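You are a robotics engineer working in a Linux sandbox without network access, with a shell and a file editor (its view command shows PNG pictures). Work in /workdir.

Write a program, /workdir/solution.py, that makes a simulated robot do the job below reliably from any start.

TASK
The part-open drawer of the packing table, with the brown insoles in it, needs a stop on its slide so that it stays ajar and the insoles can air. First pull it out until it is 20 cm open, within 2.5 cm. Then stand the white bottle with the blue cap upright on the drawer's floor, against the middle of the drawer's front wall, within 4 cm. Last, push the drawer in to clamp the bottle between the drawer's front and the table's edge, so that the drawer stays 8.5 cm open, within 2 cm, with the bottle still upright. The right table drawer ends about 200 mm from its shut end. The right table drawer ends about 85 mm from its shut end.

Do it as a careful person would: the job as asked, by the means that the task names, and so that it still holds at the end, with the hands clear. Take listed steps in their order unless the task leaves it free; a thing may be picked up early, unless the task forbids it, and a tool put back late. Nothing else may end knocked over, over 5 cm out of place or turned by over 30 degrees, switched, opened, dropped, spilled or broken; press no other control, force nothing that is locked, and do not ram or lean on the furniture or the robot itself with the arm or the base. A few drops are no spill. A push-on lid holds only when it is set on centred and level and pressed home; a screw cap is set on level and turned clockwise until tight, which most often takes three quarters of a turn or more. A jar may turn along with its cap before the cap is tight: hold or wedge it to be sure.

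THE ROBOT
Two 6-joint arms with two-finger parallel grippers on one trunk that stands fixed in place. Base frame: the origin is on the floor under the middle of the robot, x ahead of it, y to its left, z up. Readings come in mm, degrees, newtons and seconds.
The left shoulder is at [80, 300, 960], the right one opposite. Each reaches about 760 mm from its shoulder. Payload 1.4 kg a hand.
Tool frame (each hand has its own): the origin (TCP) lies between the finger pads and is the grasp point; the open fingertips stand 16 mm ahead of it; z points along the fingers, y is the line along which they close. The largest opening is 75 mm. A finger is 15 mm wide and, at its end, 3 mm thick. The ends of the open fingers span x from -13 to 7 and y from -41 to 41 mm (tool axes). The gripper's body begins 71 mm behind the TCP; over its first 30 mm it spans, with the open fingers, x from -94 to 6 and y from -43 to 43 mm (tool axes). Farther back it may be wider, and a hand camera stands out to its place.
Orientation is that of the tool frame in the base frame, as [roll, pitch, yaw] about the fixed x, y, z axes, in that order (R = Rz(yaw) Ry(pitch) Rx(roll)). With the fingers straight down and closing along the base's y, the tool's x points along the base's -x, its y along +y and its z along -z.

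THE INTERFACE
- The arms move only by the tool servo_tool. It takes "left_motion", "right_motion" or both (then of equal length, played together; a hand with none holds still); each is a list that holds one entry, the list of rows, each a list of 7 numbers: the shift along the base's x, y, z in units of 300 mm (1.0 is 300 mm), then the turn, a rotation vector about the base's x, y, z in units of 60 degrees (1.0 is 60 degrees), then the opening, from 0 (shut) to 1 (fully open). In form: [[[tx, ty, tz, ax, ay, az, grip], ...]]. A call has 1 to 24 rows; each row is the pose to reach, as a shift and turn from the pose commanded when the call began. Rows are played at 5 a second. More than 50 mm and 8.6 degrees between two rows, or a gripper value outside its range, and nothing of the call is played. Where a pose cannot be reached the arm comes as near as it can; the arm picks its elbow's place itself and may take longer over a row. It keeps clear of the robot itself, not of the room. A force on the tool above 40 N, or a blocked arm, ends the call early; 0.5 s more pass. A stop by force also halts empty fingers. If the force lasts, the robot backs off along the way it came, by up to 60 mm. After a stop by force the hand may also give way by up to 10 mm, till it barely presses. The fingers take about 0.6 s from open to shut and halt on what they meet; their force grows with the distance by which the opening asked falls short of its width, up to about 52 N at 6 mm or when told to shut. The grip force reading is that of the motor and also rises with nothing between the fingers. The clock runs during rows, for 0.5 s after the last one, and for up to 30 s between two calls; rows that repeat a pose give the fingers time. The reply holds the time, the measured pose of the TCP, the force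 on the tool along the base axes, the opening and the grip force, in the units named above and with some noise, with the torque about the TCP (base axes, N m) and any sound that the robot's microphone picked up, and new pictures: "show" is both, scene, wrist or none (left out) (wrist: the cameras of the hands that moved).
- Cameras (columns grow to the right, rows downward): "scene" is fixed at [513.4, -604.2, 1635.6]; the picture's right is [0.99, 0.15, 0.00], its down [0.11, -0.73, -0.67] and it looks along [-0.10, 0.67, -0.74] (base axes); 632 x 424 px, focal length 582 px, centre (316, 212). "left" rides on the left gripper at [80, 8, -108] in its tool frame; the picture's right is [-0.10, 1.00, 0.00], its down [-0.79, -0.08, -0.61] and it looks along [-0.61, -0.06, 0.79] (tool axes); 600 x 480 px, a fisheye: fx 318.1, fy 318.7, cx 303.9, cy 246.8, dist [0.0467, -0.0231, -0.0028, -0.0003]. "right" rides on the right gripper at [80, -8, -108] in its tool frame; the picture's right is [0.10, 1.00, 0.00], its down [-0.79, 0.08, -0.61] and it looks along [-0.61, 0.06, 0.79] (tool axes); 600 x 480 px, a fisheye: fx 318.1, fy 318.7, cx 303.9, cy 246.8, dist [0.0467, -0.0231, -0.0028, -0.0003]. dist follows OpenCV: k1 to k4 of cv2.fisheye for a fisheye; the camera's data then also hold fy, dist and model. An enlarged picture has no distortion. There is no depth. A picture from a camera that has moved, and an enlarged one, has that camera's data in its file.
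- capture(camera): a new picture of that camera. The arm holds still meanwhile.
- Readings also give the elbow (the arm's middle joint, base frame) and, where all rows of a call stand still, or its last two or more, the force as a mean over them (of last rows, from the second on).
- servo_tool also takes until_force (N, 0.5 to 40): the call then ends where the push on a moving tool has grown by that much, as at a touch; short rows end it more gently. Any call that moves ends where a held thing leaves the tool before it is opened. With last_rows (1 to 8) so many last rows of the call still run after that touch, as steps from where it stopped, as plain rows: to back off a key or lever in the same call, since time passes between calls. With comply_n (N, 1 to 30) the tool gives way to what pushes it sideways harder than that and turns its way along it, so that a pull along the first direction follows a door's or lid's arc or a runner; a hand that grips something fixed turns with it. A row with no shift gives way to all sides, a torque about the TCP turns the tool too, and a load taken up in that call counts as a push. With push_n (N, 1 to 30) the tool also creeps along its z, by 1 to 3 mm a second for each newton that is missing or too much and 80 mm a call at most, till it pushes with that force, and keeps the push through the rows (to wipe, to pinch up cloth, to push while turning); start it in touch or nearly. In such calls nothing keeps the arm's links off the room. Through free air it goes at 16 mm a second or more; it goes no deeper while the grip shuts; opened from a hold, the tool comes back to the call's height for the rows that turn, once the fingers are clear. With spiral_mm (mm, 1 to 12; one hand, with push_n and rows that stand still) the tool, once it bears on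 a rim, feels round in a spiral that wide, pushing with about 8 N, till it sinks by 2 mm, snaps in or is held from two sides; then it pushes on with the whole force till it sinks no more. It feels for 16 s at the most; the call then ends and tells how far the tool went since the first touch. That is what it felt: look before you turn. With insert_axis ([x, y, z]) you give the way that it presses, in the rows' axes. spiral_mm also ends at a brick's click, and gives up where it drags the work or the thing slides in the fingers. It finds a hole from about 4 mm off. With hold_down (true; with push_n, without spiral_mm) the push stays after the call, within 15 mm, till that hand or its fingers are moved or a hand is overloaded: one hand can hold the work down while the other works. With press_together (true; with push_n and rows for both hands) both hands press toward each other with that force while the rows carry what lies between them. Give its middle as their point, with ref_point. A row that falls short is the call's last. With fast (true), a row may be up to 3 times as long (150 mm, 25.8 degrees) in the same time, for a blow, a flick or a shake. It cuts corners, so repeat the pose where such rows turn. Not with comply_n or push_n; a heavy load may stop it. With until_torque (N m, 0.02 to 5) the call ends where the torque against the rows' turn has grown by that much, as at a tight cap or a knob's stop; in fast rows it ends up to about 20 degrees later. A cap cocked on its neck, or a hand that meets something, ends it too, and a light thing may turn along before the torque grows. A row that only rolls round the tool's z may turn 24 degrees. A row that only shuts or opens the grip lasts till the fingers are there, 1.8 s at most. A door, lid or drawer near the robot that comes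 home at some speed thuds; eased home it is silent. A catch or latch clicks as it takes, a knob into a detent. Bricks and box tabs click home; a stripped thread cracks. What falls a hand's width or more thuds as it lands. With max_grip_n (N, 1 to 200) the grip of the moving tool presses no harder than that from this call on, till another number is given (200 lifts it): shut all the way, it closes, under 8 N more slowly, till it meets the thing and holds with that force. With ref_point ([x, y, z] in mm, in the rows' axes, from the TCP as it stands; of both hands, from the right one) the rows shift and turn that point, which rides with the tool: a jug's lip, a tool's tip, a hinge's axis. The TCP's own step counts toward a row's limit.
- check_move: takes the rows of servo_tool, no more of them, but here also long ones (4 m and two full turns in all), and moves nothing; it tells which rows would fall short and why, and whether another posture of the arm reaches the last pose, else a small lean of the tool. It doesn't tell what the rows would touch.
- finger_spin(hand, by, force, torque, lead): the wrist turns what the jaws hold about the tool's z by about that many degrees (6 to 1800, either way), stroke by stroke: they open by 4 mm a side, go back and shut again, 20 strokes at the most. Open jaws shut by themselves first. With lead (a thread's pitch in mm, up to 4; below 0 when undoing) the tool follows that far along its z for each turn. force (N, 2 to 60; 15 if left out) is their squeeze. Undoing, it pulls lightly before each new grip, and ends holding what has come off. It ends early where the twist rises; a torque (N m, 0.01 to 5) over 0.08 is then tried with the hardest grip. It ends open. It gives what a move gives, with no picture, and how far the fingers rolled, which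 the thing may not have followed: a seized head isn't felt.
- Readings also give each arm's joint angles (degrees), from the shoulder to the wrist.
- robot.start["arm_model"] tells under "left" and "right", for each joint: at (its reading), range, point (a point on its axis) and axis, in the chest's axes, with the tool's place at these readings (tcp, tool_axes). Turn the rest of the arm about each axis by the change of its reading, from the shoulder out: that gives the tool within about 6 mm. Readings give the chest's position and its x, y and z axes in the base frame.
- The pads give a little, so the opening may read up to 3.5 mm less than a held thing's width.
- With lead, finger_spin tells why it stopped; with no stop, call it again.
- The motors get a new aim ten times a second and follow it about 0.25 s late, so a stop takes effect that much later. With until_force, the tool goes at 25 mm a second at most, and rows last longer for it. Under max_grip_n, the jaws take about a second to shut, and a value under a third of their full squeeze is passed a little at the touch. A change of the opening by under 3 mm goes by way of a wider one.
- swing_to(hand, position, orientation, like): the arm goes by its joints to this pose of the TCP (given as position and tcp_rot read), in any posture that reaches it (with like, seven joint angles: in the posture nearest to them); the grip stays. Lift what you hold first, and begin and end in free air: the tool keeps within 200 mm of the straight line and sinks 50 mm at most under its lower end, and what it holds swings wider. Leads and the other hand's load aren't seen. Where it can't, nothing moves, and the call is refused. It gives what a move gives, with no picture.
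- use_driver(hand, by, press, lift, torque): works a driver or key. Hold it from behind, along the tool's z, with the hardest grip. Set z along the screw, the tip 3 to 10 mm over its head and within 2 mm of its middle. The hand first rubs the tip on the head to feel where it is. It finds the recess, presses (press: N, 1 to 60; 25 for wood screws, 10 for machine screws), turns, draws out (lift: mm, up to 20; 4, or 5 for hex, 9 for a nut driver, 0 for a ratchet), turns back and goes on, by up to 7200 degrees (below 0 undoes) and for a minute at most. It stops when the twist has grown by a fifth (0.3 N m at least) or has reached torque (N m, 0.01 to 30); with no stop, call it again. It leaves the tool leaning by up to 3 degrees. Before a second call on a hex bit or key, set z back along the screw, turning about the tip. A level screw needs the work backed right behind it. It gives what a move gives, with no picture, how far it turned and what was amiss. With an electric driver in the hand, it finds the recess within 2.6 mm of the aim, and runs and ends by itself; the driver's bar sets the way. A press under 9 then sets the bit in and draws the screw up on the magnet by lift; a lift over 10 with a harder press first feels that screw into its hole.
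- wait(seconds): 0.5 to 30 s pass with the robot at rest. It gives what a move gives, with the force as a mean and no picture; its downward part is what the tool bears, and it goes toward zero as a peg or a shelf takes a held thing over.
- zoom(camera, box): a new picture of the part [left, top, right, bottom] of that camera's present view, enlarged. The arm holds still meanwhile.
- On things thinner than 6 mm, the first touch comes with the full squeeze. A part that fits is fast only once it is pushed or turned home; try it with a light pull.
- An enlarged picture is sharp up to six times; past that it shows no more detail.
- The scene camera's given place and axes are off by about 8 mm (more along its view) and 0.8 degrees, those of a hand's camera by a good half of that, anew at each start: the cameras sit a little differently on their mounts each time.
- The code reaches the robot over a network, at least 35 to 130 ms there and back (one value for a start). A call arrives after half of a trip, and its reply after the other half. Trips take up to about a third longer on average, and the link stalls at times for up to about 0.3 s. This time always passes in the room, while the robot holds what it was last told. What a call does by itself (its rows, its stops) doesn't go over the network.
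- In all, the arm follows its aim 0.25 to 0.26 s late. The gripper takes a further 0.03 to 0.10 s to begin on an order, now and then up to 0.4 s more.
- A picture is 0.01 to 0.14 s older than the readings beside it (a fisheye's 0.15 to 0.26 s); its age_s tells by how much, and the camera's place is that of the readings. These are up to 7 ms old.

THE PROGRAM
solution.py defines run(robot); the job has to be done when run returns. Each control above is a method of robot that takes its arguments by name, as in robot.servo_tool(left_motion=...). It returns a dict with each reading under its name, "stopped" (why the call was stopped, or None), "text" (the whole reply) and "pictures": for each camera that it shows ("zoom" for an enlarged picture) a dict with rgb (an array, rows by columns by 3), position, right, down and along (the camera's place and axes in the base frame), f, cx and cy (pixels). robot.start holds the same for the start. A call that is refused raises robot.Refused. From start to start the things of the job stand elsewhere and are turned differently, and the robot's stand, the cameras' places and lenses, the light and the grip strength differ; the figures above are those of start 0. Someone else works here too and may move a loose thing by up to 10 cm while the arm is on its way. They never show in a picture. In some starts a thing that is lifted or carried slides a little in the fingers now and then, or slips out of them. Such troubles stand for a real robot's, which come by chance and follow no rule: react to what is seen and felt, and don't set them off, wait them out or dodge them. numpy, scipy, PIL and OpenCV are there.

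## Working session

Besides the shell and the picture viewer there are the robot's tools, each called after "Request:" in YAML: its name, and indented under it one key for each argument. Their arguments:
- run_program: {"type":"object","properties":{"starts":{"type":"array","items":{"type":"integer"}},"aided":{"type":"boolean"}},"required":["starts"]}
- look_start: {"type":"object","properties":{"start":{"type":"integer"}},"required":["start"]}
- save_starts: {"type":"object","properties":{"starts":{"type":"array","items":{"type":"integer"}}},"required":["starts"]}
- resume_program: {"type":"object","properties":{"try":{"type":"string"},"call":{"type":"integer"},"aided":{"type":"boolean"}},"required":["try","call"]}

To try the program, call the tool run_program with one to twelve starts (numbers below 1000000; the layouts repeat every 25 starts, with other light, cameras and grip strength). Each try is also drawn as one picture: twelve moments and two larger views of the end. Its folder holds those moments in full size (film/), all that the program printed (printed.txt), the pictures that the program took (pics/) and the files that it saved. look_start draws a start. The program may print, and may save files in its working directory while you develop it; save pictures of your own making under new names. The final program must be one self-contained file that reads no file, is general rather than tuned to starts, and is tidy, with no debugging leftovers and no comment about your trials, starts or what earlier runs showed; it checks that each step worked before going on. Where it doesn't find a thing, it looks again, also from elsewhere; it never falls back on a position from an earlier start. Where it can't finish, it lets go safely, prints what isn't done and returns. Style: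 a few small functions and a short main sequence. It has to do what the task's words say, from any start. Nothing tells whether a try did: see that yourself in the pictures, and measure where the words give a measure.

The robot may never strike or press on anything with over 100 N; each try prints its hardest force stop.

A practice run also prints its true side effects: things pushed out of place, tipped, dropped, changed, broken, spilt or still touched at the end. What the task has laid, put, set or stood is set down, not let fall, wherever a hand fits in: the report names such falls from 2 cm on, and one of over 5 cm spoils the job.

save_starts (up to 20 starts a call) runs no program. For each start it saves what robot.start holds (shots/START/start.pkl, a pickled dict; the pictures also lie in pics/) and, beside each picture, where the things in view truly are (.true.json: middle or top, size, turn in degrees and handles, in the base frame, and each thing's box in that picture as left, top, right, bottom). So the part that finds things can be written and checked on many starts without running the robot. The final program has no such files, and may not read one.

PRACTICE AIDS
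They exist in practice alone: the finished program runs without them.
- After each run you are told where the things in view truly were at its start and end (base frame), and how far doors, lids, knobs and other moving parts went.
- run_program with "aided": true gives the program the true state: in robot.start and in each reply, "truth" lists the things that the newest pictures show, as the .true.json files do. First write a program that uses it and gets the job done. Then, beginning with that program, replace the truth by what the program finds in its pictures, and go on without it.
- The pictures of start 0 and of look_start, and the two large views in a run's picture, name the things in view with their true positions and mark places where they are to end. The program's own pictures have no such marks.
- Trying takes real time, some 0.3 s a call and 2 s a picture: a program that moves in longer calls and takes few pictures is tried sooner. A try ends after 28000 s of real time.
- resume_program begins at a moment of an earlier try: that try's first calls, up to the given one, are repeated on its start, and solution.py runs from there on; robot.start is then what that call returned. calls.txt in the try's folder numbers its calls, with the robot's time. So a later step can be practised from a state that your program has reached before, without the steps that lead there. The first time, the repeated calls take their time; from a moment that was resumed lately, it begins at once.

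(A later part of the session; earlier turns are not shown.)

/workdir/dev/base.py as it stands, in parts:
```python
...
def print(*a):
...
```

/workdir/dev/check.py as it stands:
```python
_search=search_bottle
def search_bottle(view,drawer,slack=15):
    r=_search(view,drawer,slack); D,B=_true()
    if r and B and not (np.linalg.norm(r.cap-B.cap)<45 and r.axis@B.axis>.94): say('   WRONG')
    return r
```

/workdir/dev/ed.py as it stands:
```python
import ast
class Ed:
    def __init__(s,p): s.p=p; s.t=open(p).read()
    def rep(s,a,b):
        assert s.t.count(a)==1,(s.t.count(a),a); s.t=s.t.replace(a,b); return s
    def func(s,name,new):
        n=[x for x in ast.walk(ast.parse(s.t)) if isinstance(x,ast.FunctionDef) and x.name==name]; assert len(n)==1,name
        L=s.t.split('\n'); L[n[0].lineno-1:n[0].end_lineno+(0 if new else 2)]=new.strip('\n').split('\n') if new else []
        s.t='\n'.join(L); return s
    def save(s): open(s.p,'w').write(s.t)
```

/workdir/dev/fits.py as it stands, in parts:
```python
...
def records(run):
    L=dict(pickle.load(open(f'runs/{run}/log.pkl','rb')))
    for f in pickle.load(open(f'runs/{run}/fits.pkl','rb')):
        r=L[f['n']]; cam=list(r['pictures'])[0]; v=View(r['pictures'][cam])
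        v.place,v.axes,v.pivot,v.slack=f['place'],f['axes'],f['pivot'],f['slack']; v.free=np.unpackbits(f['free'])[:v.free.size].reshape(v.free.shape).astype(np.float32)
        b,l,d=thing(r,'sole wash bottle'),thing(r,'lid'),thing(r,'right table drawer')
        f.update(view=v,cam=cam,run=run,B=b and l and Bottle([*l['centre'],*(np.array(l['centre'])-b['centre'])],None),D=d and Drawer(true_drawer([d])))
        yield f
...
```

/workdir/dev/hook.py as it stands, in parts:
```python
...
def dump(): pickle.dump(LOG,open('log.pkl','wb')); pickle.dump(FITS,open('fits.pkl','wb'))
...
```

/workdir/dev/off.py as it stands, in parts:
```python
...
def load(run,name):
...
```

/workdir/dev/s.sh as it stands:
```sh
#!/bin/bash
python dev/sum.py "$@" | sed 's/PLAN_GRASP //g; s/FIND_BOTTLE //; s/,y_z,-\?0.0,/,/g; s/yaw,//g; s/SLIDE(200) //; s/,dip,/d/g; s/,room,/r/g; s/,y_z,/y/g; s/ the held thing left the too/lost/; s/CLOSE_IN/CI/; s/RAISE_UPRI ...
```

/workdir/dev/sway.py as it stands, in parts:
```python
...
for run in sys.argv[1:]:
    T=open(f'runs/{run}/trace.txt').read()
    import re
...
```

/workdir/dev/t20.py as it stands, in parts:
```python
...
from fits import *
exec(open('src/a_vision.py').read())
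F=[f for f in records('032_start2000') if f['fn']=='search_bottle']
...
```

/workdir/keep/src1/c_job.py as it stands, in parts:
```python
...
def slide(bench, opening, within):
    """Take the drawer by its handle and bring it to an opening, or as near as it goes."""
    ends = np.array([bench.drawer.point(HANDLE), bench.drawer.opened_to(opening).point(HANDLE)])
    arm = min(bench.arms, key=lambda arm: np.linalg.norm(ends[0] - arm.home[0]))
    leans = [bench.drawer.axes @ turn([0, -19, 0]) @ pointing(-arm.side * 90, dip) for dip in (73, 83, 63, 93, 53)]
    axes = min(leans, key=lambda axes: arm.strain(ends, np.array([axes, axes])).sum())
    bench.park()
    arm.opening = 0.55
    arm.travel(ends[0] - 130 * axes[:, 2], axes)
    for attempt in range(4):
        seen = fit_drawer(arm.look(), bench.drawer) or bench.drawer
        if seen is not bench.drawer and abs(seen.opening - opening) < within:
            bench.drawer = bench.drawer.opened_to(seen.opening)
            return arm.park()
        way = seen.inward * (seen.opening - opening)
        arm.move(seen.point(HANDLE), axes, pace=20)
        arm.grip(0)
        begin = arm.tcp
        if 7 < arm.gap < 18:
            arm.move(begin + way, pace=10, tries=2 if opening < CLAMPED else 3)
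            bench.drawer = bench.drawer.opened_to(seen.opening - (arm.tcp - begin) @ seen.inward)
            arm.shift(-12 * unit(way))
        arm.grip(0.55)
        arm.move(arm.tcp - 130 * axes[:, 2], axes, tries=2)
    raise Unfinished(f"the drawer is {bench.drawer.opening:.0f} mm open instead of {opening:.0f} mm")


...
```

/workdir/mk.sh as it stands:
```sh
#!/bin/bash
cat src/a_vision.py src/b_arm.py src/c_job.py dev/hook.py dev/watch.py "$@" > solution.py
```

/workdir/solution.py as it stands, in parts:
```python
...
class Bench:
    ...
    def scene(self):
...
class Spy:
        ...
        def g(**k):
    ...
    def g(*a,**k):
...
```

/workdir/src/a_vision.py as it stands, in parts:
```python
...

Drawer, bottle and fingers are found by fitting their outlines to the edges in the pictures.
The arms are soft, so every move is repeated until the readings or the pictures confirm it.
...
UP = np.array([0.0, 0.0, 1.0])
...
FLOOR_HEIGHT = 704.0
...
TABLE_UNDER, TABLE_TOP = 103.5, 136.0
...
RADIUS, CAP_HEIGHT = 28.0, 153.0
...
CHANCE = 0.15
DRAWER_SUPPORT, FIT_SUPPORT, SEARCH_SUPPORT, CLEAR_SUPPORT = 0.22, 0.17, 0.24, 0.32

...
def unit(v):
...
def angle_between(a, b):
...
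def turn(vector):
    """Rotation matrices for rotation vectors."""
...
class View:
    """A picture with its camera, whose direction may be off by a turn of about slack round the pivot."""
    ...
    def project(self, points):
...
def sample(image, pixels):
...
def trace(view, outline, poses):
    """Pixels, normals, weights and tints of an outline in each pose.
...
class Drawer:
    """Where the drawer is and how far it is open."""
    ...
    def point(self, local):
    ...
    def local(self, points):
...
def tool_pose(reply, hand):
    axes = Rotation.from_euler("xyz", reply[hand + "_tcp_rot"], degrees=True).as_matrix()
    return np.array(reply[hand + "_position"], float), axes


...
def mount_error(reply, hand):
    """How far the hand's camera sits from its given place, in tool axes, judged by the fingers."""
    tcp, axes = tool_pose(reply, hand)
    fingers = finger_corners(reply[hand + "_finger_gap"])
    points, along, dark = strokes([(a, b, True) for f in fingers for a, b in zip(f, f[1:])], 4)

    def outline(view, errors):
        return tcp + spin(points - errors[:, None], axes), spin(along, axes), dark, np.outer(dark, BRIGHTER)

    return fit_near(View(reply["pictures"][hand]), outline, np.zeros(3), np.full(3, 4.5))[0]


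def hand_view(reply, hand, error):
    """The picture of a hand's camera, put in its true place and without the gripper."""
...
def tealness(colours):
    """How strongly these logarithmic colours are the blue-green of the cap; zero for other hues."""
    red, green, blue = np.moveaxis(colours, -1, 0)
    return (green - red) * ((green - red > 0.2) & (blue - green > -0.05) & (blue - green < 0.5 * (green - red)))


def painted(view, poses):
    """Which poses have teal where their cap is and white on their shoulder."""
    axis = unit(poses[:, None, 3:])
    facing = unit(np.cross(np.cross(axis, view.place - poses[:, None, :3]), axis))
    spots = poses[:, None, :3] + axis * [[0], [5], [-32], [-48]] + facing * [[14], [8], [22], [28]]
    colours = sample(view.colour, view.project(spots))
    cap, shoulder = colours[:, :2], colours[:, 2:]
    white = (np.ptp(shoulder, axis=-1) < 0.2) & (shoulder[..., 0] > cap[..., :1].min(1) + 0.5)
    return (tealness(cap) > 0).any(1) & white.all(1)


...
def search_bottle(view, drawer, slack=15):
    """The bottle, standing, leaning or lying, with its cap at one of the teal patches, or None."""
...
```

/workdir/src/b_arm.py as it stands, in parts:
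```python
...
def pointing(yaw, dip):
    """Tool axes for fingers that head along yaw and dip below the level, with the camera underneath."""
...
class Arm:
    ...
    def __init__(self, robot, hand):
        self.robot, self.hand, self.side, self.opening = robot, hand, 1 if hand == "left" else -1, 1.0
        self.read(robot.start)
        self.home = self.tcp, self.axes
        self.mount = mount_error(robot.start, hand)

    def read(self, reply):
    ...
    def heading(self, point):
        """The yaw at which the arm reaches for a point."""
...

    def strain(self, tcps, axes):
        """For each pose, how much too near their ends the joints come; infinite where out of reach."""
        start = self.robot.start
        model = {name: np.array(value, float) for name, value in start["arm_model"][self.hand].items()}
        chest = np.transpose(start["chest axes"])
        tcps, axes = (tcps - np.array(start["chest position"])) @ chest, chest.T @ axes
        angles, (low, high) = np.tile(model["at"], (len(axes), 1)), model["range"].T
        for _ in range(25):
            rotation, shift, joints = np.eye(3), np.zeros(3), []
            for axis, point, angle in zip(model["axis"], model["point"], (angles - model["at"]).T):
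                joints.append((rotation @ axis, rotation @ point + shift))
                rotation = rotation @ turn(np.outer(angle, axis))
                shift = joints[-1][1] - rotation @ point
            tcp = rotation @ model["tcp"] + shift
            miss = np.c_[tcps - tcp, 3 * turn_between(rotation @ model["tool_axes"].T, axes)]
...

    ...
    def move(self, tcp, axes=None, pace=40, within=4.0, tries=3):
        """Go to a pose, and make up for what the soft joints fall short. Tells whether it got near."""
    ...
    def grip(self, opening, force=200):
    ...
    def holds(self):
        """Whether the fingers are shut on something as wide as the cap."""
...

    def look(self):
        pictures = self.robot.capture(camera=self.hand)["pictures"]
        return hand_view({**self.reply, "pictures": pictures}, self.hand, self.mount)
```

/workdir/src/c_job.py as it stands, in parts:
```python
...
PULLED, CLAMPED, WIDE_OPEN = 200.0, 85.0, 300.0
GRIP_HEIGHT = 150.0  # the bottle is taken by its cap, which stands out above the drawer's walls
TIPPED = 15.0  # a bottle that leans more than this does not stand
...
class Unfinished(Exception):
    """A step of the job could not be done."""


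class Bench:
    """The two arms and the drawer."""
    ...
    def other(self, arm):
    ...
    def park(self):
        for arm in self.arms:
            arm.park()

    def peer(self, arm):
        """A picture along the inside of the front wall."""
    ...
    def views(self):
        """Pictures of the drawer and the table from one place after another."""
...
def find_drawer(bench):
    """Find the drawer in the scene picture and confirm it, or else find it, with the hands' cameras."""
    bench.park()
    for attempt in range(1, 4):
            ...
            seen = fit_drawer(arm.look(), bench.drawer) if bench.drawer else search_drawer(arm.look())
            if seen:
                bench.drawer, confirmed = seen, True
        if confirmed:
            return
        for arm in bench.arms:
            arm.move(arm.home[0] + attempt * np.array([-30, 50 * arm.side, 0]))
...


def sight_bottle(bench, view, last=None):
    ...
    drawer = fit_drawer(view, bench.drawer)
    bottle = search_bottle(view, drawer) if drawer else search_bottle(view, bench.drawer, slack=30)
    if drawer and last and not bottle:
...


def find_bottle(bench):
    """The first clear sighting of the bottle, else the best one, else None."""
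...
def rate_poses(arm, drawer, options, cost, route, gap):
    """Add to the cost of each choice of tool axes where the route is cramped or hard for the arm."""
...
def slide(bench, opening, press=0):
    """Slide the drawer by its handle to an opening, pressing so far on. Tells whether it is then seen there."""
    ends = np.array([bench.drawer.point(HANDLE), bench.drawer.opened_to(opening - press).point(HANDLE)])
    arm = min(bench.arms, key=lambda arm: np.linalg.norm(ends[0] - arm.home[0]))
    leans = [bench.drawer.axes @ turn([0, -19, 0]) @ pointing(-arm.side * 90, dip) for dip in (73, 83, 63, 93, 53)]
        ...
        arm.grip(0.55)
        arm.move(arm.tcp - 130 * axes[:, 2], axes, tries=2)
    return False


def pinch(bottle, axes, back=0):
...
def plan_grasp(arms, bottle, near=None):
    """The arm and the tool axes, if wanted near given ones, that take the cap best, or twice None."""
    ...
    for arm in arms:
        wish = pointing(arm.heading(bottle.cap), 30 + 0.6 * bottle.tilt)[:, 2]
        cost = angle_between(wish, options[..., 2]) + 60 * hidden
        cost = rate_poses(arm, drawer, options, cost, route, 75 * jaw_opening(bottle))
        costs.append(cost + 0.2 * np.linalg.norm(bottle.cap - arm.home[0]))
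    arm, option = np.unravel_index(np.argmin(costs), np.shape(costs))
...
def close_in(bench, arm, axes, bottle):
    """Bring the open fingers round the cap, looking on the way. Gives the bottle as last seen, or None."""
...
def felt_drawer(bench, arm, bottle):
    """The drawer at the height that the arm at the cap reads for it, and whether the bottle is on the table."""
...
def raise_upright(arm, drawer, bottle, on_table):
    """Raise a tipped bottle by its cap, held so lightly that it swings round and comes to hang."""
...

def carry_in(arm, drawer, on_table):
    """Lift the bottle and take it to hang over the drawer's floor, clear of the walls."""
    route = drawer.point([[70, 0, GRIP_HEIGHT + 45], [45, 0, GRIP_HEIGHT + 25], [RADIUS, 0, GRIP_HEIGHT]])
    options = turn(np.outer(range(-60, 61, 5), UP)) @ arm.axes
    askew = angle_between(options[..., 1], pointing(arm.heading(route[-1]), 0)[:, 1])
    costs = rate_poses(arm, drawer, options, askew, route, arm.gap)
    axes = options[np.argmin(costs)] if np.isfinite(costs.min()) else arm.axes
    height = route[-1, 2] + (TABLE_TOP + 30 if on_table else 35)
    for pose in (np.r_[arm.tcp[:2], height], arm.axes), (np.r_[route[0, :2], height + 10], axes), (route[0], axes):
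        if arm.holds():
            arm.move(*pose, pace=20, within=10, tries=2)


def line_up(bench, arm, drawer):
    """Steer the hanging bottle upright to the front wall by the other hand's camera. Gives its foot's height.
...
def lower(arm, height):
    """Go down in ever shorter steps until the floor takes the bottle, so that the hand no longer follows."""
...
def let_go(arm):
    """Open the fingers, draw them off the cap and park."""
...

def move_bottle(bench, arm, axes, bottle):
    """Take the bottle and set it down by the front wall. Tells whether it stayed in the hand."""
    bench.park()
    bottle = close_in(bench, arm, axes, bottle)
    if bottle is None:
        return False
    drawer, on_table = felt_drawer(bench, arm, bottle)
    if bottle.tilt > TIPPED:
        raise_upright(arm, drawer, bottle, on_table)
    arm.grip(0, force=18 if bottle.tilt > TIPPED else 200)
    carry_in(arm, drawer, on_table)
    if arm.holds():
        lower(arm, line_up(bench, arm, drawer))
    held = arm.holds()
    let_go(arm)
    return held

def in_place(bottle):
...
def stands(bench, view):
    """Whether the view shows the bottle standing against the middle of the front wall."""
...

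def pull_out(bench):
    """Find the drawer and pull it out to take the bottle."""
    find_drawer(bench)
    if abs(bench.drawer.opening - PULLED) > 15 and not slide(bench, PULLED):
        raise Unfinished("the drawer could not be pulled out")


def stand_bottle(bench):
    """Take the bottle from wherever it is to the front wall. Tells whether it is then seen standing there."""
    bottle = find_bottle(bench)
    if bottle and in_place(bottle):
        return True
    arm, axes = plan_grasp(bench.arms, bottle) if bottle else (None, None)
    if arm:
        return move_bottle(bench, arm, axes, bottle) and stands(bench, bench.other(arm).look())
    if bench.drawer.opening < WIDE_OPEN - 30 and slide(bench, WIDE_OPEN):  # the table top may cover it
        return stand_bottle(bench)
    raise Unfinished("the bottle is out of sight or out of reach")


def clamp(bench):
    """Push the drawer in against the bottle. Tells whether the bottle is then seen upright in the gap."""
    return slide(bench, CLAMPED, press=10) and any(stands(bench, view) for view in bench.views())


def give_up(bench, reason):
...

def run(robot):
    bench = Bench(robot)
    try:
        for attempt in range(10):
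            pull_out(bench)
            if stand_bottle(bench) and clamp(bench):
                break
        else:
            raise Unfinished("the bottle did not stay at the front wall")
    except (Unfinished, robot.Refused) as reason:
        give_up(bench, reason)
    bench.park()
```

```bash
cd /workdir && cp keep/clean3.py solution.py; ls runs | grep -c '^03[3-7]'; M=9 dev/s.sh 038_start20037; M=14 dev/s.sh 038_start20073; F='s/ t [0-9.]* / /; s/  */ /g'; awk '/>> line_up/{p=1} />> (lower|let_go)/{p=0} p' runs/038_start20073/trace.txt | grep 'drawer\|fit_b' | sed "$F" | cut -c1-170;  python - <<'E'
import cv2,glob,numpy as np
R='runs/038_start20037/pics/'
f=sorted(glob.glob(R+'*right.png')); g=sorted(glob.glob(R+'*left.png')); h=sorted(glob.glob(R+'*scene.png'))
ims=[cv2.resize(cv2.imread(p),(400,300),interpolation=cv2.INTER_AREA) for p in [f[2],g[2],h[2]]]
cv2.imwrite('pics/a.png',np.hstack(ims)); print([(p[-13:-4],int(np.median(cv2.imread(p)))) for p in f[:8]])
E
```

```text
0
===== 038_start20037
28s:0.45/t1 Pright,20d20r101 
CI 32r:None/None 
38s:0.45/t1 Pright,20d20r100 
CI 42r:None/None 
48s:0.45/t0 Pright,20d20r100 
CI 52r:0.0/None 
58s:0.45/t1 Pright,20d20r100 
CI 62r:None/None 
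68s:0.45/t0 Pright,20d20r100 
===== 038_start20073
CARRY LOWER(22) NO 
63s:0.32/t1<55,6,153|55,6,0> 67r:0.33/t5 Pleft,-20d30r22 
CI 72l:0.36/t1 Pleft,-20d30r33 
CARRY LOWER(20) NO 
112s:0.3/t1<49,4,153|49,4,0> 116r:0.35/t5 
SLIDE(85) YES
 drawer 0.27 [478.1 83.7 703.6 -1.2 196.4] err [ 2.1 3.7 -0.4 -1.2 -0.9] fix [-0.8 3.9 -5.4] 0.8 s
 fit_bottle 0.18 cap [ 83.4 -8.9 195.7] foot [ 71.3 -11.3 43.2] tilt 5 | true cap [ 70. 6. 196.] foot [72.1 10.1 43.1] abs err [ 15.3 -12.8 -0.6] 1.9 s
 fit_bottle 0.27 cap [ 60.2 -16.1 194.1] foot [ 58.2 -14.5 41.1] tilt 1 | true cap [ 46. 5. 189.] foot [60.4 11.2 36.8] abs err [ 16. -18.6 4.7] 1.8 s
 fit_bottle 0.25 cap [ 46.6 -11.2 177.5] foot [ 45. -10.5 24.5] tilt 1 | true cap [ 32. 5. 175.] foot [48.4 9.1 22.9] abs err [ 16.5 -13.4 2.1] 1.8 s
 drawer 0.28 [479.2 80.6 706.2 -0.5 195.4] err [ 4.2 0.6 2.2 -0.5 -2.1] fix [-0.9 2.9 -4.8] 0.9 s
 fit_bottle 0.25 cap [ 84.1 -16. 198.5] foot [ 68.9 -19.4 46.3] tilt 6 | true cap [ 73. 5. 197.] foot [70.9 5. 44. ] abs err [ 15.1 -21.2 3.6] 1.8 s
 fit_bottle 0.31 cap [ 58.2 -17.1 188.8] foot [ 59.2 -12.5 35.9] tilt 2 | true cap [ 49. 6. 185.] foot [61.4 12.2 32.6] abs err [ 13.3 -23. 6. ] 1.7 s
 fit_bottle 0.3 cap [ 45.7 -13.5 180. ] foot [ 45.9 -11.2 27. ] tilt 1 | true cap [ 36. 9. 176.] foot [50.4 11.1 23.7] abs err [ 13.7 -22.3 6.2] 1.6 s
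[('000_right', 254), ('002_right', 254), ('027_right', 255), ('032_right', 254), ('039_right', 255), ('044_right', 254), ('051_right', 255), ('056_right', 254)]
```

View /workdir/pics/a.png

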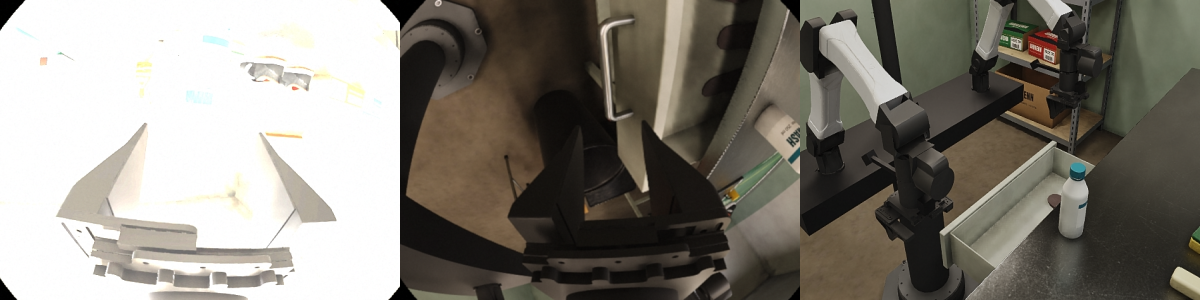

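```bash
cd /workdir && cat > dev/t22.py <<'E'
import sys,glob; sys.path[:0]=['src','dev']
from fits import *
exec(open('src/a_vision.py').read())
np.set_printoptions(precision=2,suppress=True,linewidth=200)
rows=[]
for p in sorted(glob.glob('runs/0[23]*/fits.pkl')):
    run=p.split('/')[1]
    for f in records(run):
        if f['fn']=='fit_drawer' or not f['ok'] or not f['B'] or f['score']<.3: continue
        pose=f['pose'][None]; v=f['view']
        if np.linalg.norm(pose[0,:3]-f['B'].cap)>35: continue
        axis=unit(pose[:,None,3:]); facing=unit(np.cross(np.cross(axis,v.place-pose[:,None,:3]),axis))
        spots=pose[:,None,:3]+axis*[[0],[5],[-32],[-48]]+facing*[[14],[8],[22],[28]]
        px=v.project(spots)
        if sample(v.free,px).min()<1: continue
        c=sample(v.colour,px)[0]; k=np.argmax(c[:2,1]-c[:2,0])
        rows.append((run,f['n'],f['cam'],c[k,1]-c[k,0],c[k,2]-c[k,1],np.ptp(c[2:],axis=-1).max(),(c[2:,0]-c[2:,1]).mean(),(c[2:,2]-c[2:,1]).mean(),c[2:,0].min()-c[:2,0].min()))
pickle.dump(rows,open('dev/colours.pkl','wb'))
for cam in('scene','left','right'):
    a=np.array([r[3:] for r in rows if r[2]==cam]); print(cam,len(a))
    for n,x in zip(['cap g-r','cap b-g','sh ptp','sh r-g','sh b-g','sh-cap red','cap ratio'],[*a.T,a[:,1]/a[:,0]]): print('  ',n,np.percentile(x,[0,1,5,50,95,99,100]))
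E
python dev/t22.py; cat > dev/t23.py <<'E'
import sys,pickle,numpy as np
exec(open('src/a_vision.py').read().replace('np.full(3, 4.5))[0]','np.full(3, 4.5))'))
np.set_printoptions(precision=1,suppress=True,linewidth=200)
for run in sys.argv[1:]:
    L=pickle.load(open(f'runs/{run}/log.pkl','rb')); last=L[0][1]
    for h in('left','right'):
        out=[]
        for n,r in L:
            if h in r.get('pictures',{}) and h+'_position' in r:
                m,s=mount_error(r,h); out.append(f"{n}:g{r[h+'_finger_gap']:.0f} {m} {s:.2f}")
        print(run,h,' | '.join(out[:11]).replace('  ',' '))
E
python dev/t23.py 038_start20073 029_start7 032_start4202
```

```text
scene 181
   cap g-r [0.34 0.43 0.57 0.68 0.83 0.92 0.93]
   cap b-g [0.01 0.03 0.04 0.1  0.19 0.24 0.24]
   sh ptp [0.   0.   0.   0.04 0.14 0.15 0.2 ]
   sh r-g [-0.07 -0.04 -0.03  0.    0.04  0.05  0.05]
   sh b-g [-0.1  -0.09 -0.09 -0.03  0.02  0.04  0.12]
   sh-cap red [0.45 0.75 1.05 1.44 1.54 1.59 1.61]
   cap ratio [0.03 0.04 0.06 0.14 0.27 0.3  0.3 ]
left 303
   cap g-r [-0.06 -0.05  0.07  0.47  0.75  0.8   0.82]
   cap b-g [-0.06 -0.05 -0.01  0.07  0.15  0.19  0.19]
   sh ptp [0.   0.01 0.03 0.07 0.14 0.17 0.17]
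   sh r-g [-0.07 -0.06 -0.05  0.01  0.05  0.06  0.07]
   sh b-g [-0.12 -0.12 -0.09 -0.04  0.01  0.03  0.04]
   sh-cap red [0.42 0.53 1.02 1.38 1.68 1.81 1.91]
   cap ratio [-1.75 -0.72 -0.01  0.15  0.26  0.96  2.21]
right 359
   cap g-r [-0.04  0.    0.23  0.62  0.83  0.88  0.92]
   cap b-g [-0.13 -0.05 -0.01  0.07  0.16  0.17  0.18]
   sh ptp [0.   0.   0.   0.05 0.15 0.18 0.23]
   sh r-g [-0.06 -0.06 -0.02  0.01  0.06  0.08  0.1 ]
   sh b-g [-0.11 -0.1  -0.08 -0.04  0.    0.01  0.01]
   sh-cap red [0.18 0.55 1.09 1.48 1.68 1.75 1.86]
   cap ratio [-174.03   -2.21    0.      0.13    0.24    0.33    1.47]
038_start20073 left start:g75 [ 2.3 -8.6 -1.6] 0.53
038_start20073 right start:g75 [ 0.7 -12.2 -3.2] 0.22
029_start7 left start:g75 [-2.1 3.2 4.9] 0.56
029_start7 right start:g75 [ 2.1 -0.3 -0. ] 0.27
032_start4202 left start:g75 [ 2.3 -0.7 1. ] 0.61
032_start4202 right start:g75 [ 3.5 4.8 -5.4] 0.38
```

```bash
cd /workdir && cat > dev/t23.py <<'E'
import sys,re,pickle,numpy as np
exec(open('src/a_vision.py').read().replace('np.full(3, 4.5))[0]','np.full(3, 4.5))'))
np.set_printoptions(precision=0,suppress=True,linewidth=200)
for run in sys.argv[1:]:
    L=dict(pickle.load(open(f'runs/{run}/log.pkl','rb'))); S=L['start']; gap={h:S[h+'_finger_gap'] for h in('left','right')}; out={h:[] for h in gap}
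    for l in open(f'runs/{run}/trace.txt'):
        m=re.match(r'\d+ ([LR]) t .* gap ([\d.]+)',l)
        if m: gap[{'L':'left','R':'right'}[m[1]]]=float(m[2])
        m=re.match(r"(\d+) capture \{'camera': '(left|right)'",l)
        if m and len(out[m[2]])<9:
            h=m[2]; p=L[int(m[1])]['pictures'][h]; t0,a0=tool_pose(S,h); v0=View(S['pictures'][h]); v=View(p)
            ax=v.axes@v0.axes.T@a0; tcp=v.place-ax@a0.T@(v0.place-t0)
            e,s=mount_error({'pictures':{h:p},h+'_position':tcp,h+'_tcp_rot':Rotation.from_matrix(ax).as_euler('xyz',degrees=True),h+'_finger_gap':gap[h]},h)
            out[h].append(f"g{gap[h]:.0f} {e[0]:.1f},{e[1]:.1f},{e[2]:.1f} {s:.2f}")
    for h in out: print(run,h,' | '.join(out[h]))
E
python dev/t23.py 038_start20073 029_start7 032_start4202 029_start21
```

```text
038_start20073 left g75 2.2,-8.6,-1.6 0.52 | g41 0.6,-8.4,2.1 0.40 | g41 0.8,-8.4,1.5 0.43 | g75 2.2,-8.6,-1.5 0.49 | g75 2.2,-8.6,-1.7 0.44 | g75 2.2,-8.6,-1.5 0.46 | g75 2.2,-8.6,-1.7 0.48 | g68 2.4,-8.7,-1.7 0.52 | g75 2.4,-8.6,-1.4 0.68
038_start20073 right g75 -9.7,-2.1,9.6 0.21 | g75 -8.1,-1.2,8.2 0.32 | g75 -8.5,-1.4,8.7 0.30 | g75 -8.3,-1.3,8.3 0.28 | g75 -8.0,-1.0,8.3 0.31 | g75 -0.3,-11.2,-1.7 0.22 | g75 -7.2,-0.8,6.6 0.30 | g75 -4.8,0.2,2.4 0.29 | g75 -7.9,-1.1,7.9 0.34
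029_start7 left g75 -2.1,3.3,4.9 0.55 | g41 -2.0,3.2,4.6 0.41 | g42 -2.3,3.2,5.2 0.46 | g74 -2.2,3.3,4.8 0.39 | g74 -2.2,3.2,4.8 0.40 | g74 -2.2,3.2,4.9 0.42 | g74 -2.2,3.2,4.8 0.43 | g42 -2.1,3.2,5.0 0.46 | g41 -1.7,3.1,4.0 0.34
029_start7 right g75 2.0,-0.2,0.2 0.27 | g75 2.3,-0.3,-0.0 0.55 | g75 2.3,-0.3,0.1 0.52 | g75 2.3,-0.3,0.3 0.47 | g75 2.3,-0.3,0.1 0.56
032_start4202 left g75 2.3,-0.7,1.0 0.61 | g41 1.9,-0.8,1.6 0.37 | g41 1.8,-0.8,2.0 0.43 | g75 2.4,-0.7,0.7 0.43 | g75 2.4,-0.7,0.7 0.45 | g75 2.4,-0.7,0.6 0.46 | g75 2.4,-0.7,0.7 0.46 | g68 2.3,-0.8,1.0 0.57 | g46 1.8,-0.8,1.7 0.51
032_start4202 right g75 3.5,4.8,-5.4 0.37 | g75 3.5,4.8,-5.5 0.33 | g75 3.5,4.8,-5.0 0.60 | g75 3.6,4.8,-5.0 0.60 | g75 3.5,4.8,-5.0 0.62 | g75 3.6,4.7,-4.9 0.59
029_start21 left g75 -5.6,-0.9,3.7 0.49 | g75 -5.6,-1.0,3.5 0.51 | g75 -5.5,-0.9,4.3 0.56 | g75 -5.5,-0.9,4.2 0.57 | g75 -5.5,-0.9,4.2 0.55 | g75 -5.6,-0.9,4.2 0.60
029_start21 right g75 9.5,2.1,-5.9 0.59 | g41 7.7,2.4,-3.2 0.64 | g42 8.0,2.3,-3.6 0.68 | g75 9.4,2.2,-5.9 0.56 | g75 9.5,2.2,-6.0 0.56 | g75 9.4,2.2,-5.9 0.55 | g75 9.5,2.1,-6.1 0.58 | g67 9.2,2.2,-5.3 0.53 | g46 7.3,2.5,-1.8 0.51
```

```bash
cd /workdir && cat > /tmp/e.py <<'E'
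import sys; sys.path.insert(0,'dev')
from ed import Ed
e=Ed('src/a_vision.py')
e.rep('DRAWER_SUPPORT, FIT_SUPPORT, SEARCH_SUPPORT, CLEAR_SUPPORT = 0.22, 0.17, 0.24, 0.32',
      'DRAWER_SUPPORT, FIT_SUPPORT, SEARCH_SUPPORT, CLEAR_SUPPORT, FINGER_SUPPORT = 0.22, 0.17, 0.24, 0.32, 0.45')
e.rep('''"""How far the hand's camera sits from its given place, in tool axes, judged by the fingers."""''',
      '''"""How far the hand's camera sits from its given place, in tool axes, and the fingers' support for that."""''')
e.rep('np.full(3, 4.5))[0]','np.full(3, 4.5))')
e.rep('(blue - green > -0.05)','(blue - green > -0.15)')
e.rep('np.ptp(shoulder, axis=-1) < 0.2)','np.ptp(shoulder, axis=-1) < 0.35)')
e.rep('"""Which poses have teal where their cap is and white on their shoulder."""','"""Which poses have teal where their cap is and white, under any colour cast, on their shoulder."""')
e.save()

e=Ed('src/b_arm.py')
e.rep('        self.mount = mount_error(robot.start, hand)\n','        self.mount, self.mount_support, self.misses = np.zeros(3), 0, 0\n')
e.rep('    def strain(self','''    def reluctance(self, point):
        """A cost that favours the nearer arm, but the other one once this one has missed what it went for."""
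        return 0.2 * np.linalg.norm(point - self.home[0]) + 40 * self.misses

    def strain(self''')
e.func('look','''    def look(self):
        """A picture from the hand's camera, whose place is judged anew until the fingers have shown well."""
        reply = {**self.reply, "pictures": self.robot.capture(camera=self.hand)["pictures"]}
        if self.opening == 1 and self.mount_support < FINGER_SUPPORT:
            mount, score = mount_error(reply, self.hand)
            if score > self.mount_support:
                self.mount, self.mount_support = mount, score
        return hand_view(reply, self.hand, self.mount)
''')
e.save()

e=Ed('src/c_job.py')
e.rep('''    """A step of the job could not be done."""
''','''    """A step of the job has not worked."""


def require(done, reason):
    if not done:
        raise Unfinished(reason)
''')
e.rep('''            if seen:
                bench.drawer, confirmed = seen, True
''','''            if seen:
                bench.drawer, confirmed = seen, True
            else:
                arm.misses += 1
''')
e.rep('slack=30','slack=40')
e.rep('''pressing so far on. Tells whether it is then seen there."""''','''pressing so far on, until it is seen there."""''')
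e.rep('key=lambda arm: np.linalg.norm(ends[0] - arm.home[0]))','key=lambda arm: arm.reluctance(ends[0]))')
e.rep('''            arm.park()
            return True
''','''            return arm.park()
''')
e.rep('''        arm.move(arm.tcp - 130 * axes[:, 2], axes, tries=2)
    return False
''','''        arm.move(arm.tcp - 130 * axes[:, 2], axes, tries=2)
    arm.misses += 1
    raise Unfinished(f"the drawer could not be slid to {opening:.0f} mm")
''')
e.rep('30 + 0.6 * bottle.tilt)[:, 2]','30 + 0.6 * bottle.tilt + 12 * min(arm.misses, 2))[:, 2]')
e.rep('costs.append(cost + 0.2 * np.linalg.norm(bottle.cap - arm.home[0]))','costs.append(cost + arm.reluctance(bottle.cap))')
e.func('carry_in','''def carry_in(arm, drawer, on_table):
    """Take the bottle to hang over the drawer's floor, clear of the walls and never higher than it has to be."""
    route = drawer.point([[70, 0, GRIP_HEIGHT + 45], [45, 0, GRIP_HEIGHT + 25], [RADIUS, 0, GRIP_HEIGHT]])
    options = turn(np.outer(range(-60, 61, 5), UP)) @ arm.axes
    askew = angle_between(options[..., 1], pointing(arm.heading(route[-1]), 0)[:, 1])
    costs = rate_poses(arm, drawer, options, askew, route, arm.gap)
    axes = options[np.argmin(costs)] if np.isfinite(costs.min()) else arm.axes
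    x, y, _ = drawer.local(arm.tcp)
    lift, off_edge = TABLE_TOP + 30 if on_table else 35, [drawer.edge - RADIUS - 40, np.clip(y, -150, 150)]
    feet = [[x, y, lift], *[[*off_edge, lift], [*off_edge, 45]] * int(on_table), [70, 0, 45]]
    for foot, held_as in zip(drawer.point(feet), [arm.axes, axes, axes, axes]):
        if arm.holds():
            arm.move(foot + GRIP_HEIGHT * UP, held_as, pace=20, within=10, tries=2)
''')
e.func('move_bottle','''def move_bottle(bench, arm, axes, bottle):
    """Take the bottle and set it down by the front wall."""
    bench.park()
    bottle = close_in(bench, arm, axes, bottle)
    arm.misses += bottle is None
    require(bottle, "the hand did not get to the bottle")
    drawer, on_table = felt_drawer(bench, arm, bottle)
    if bottle.tilt > TIPPED:
        raise_upright(arm, drawer, bottle, on_table)
    arm.grip(0, force=18 if bottle.tilt > TIPPED else 200)
    carry_in(arm, drawer, on_table)
    if arm.holds():
        lower(arm, line_up(bench, arm, drawer))
    require(arm.holds(), "the bottle did not stay in the hand")
    let_go(arm)
''')
e.func('pull_out','''def pull_out(bench):
    """Find the drawer and pull it out to take the bottle."""
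    find_drawer(bench)
    if abs(bench.drawer.opening - PULLED) > 15:
        slide(bench, PULLED)
''')
e.func('stand_bottle','''def stand_bottle(bench):
    """Take the bottle from wherever it is and stand it against the middle of the front wall."""
    bottle = find_bottle(bench)
    if bottle and in_place(bottle):
        return
    arm, axes = plan_grasp(bench.arms, bottle) if bottle else (None, None)
    if arm:
        move_bottle(bench, arm, axes, bottle)
        require(stands(bench, bench.other(arm).look()), "the bottle is not seen standing at the front wall")
    else:
        require(bench.drawer.opening < WIDE_OPEN - 30, "the bottle is out of sight or out of reach")
        slide(bench, WIDE_OPEN)  # the table top may cover it
        stand_bottle(bench)
''')
e.func('clamp','''def clamp(bench):
    """Push the drawer in against the bottle."""
    slide(bench, CLAMPED, press=10)
    require(any(stands(bench, view) for view in bench.views()), "the bottle is not seen upright in the gap")
''')
e.func('give_up','''def clear_hands(bench):
    """Set down and let go of whatever is held, and park."""
    for arm in bench.arms:
        if arm.holds():
            lower(arm, arm.tcp[2] - GRIP_HEIGHT - FLOOR_HEIGHT)
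        if arm.opening == 0:
            let_go(arm)
    bench.park()
''')
e.func('run','''def run(robot):
    bench = Bench(robot)
    for attempt in range(10):
        try:
            pull_out(bench)
            stand_bottle(bench)
            clamp(bench)
            return
        except (Unfinished, robot.Refused) as error:
            reason = error
        finally:
            clear_hands(bench)
    print("Not done: the drawer is not clamped on the upright bottle, as", reason)
''')
e.save()
E
python /tmp/e.py && awk 'length>120' src/[abc]_*.py; cat > dev/sb.py <<'E'
# old against new search_bottle on all logged searches
import sys,glob; sys.path[:0]=['src','dev']
from fits import *
from multiprocessing import Pool
exec(open('src/a_vision.py').read()); cv2.setNumThreads(1)
def one(run):
    out=[]; fitted={}
    for f in records(run):
        if f['fn']=='fit_drawer': fitted[f['n']]=f['ok']
        if f['fn']!='search_bottle' or not f['B']: continue
        if run in('032_start2000','038_start20037') and len(out)>3: break
        B=f['B']; good=lambda cap,axis: np.linalg.norm(cap-B.cap)<45 and unit(axis)@B.axis>.94
        old='-' if not f['ok'] else 'ok' if good(f['pose'][:3],f['pose'][3:]) else 'WRONG'
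        b=search_bottle(f['view'],Drawer(f['drawer']),15 if fitted.get(f['n'],True) else 40)
        new='-' if not b else 'ok' if good(b.cap,b.axis) else 'WRONG'
        out.append((run,f['n'],f['cam'],old,new,f['score'],b and round(float(b.score),2),round(B.tilt),fitted.get(f['n'])))
    return out
if __name__=='__main__':
    with Pool(2) as p: R=sum(p.map(one,[q.split('/')[1] for q in sorted(glob.glob('runs/02[3-9]*/fits.pkl')+glob.glob('runs/03*/fits.pkl'))],1),[])
    from collections import Counter
    print(Counter((r[3],r[4]) for r in R))
    for r in R:
        if r[3]!=r[4] or r[4]=='WRONG': print(r)
E
time OMP_NUM_THREADS=1 OPENBLAS_NUM_THREADS=1 python dev/sb.py
```

```text
Counter({('ok', 'ok'): 229, ('-', '-'): 25, ('WRONG', 'WRONG'): 5, ('-', 'ok'): 3})
('023_start36', 222, 'scene', 'WRONG', 'WRONG', 0.27, 0.27, 90, True)
('023_start36', 250, 'scene', 'WRONG', 'WRONG', 0.29, 0.29, 90, True)
('023_start36', 276, 'scene', 'WRONG', 'WRONG', 0.26, 0.26, 90, True)
('023_start9', 145, 'scene', 'WRONG', 'WRONG', 0.24, 0.24, 27, True)
('023_start9', 167, 'scene', 'WRONG', 'WRONG', 0.24, 0.24, 27, True)
('024_start9', 54, 'left', '-', 'ok', 0.1, 0.29, 90, True)
('032_start2000', 23, 'right', '-', 'ok', 0.14, 0.38, 0, False)
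('032_start2000', 32, 'right', '-', 'ok', 0.14, 0.39, 0, False)
real	4m14.529s
user	8m1.595s
sys	0m10.033s
```

```bash
cd /workdir && ./mk.sh dev/check.py && python -c "import ast;ast.parse(open('solution.py').read())" && echo built
```

```text
built
```

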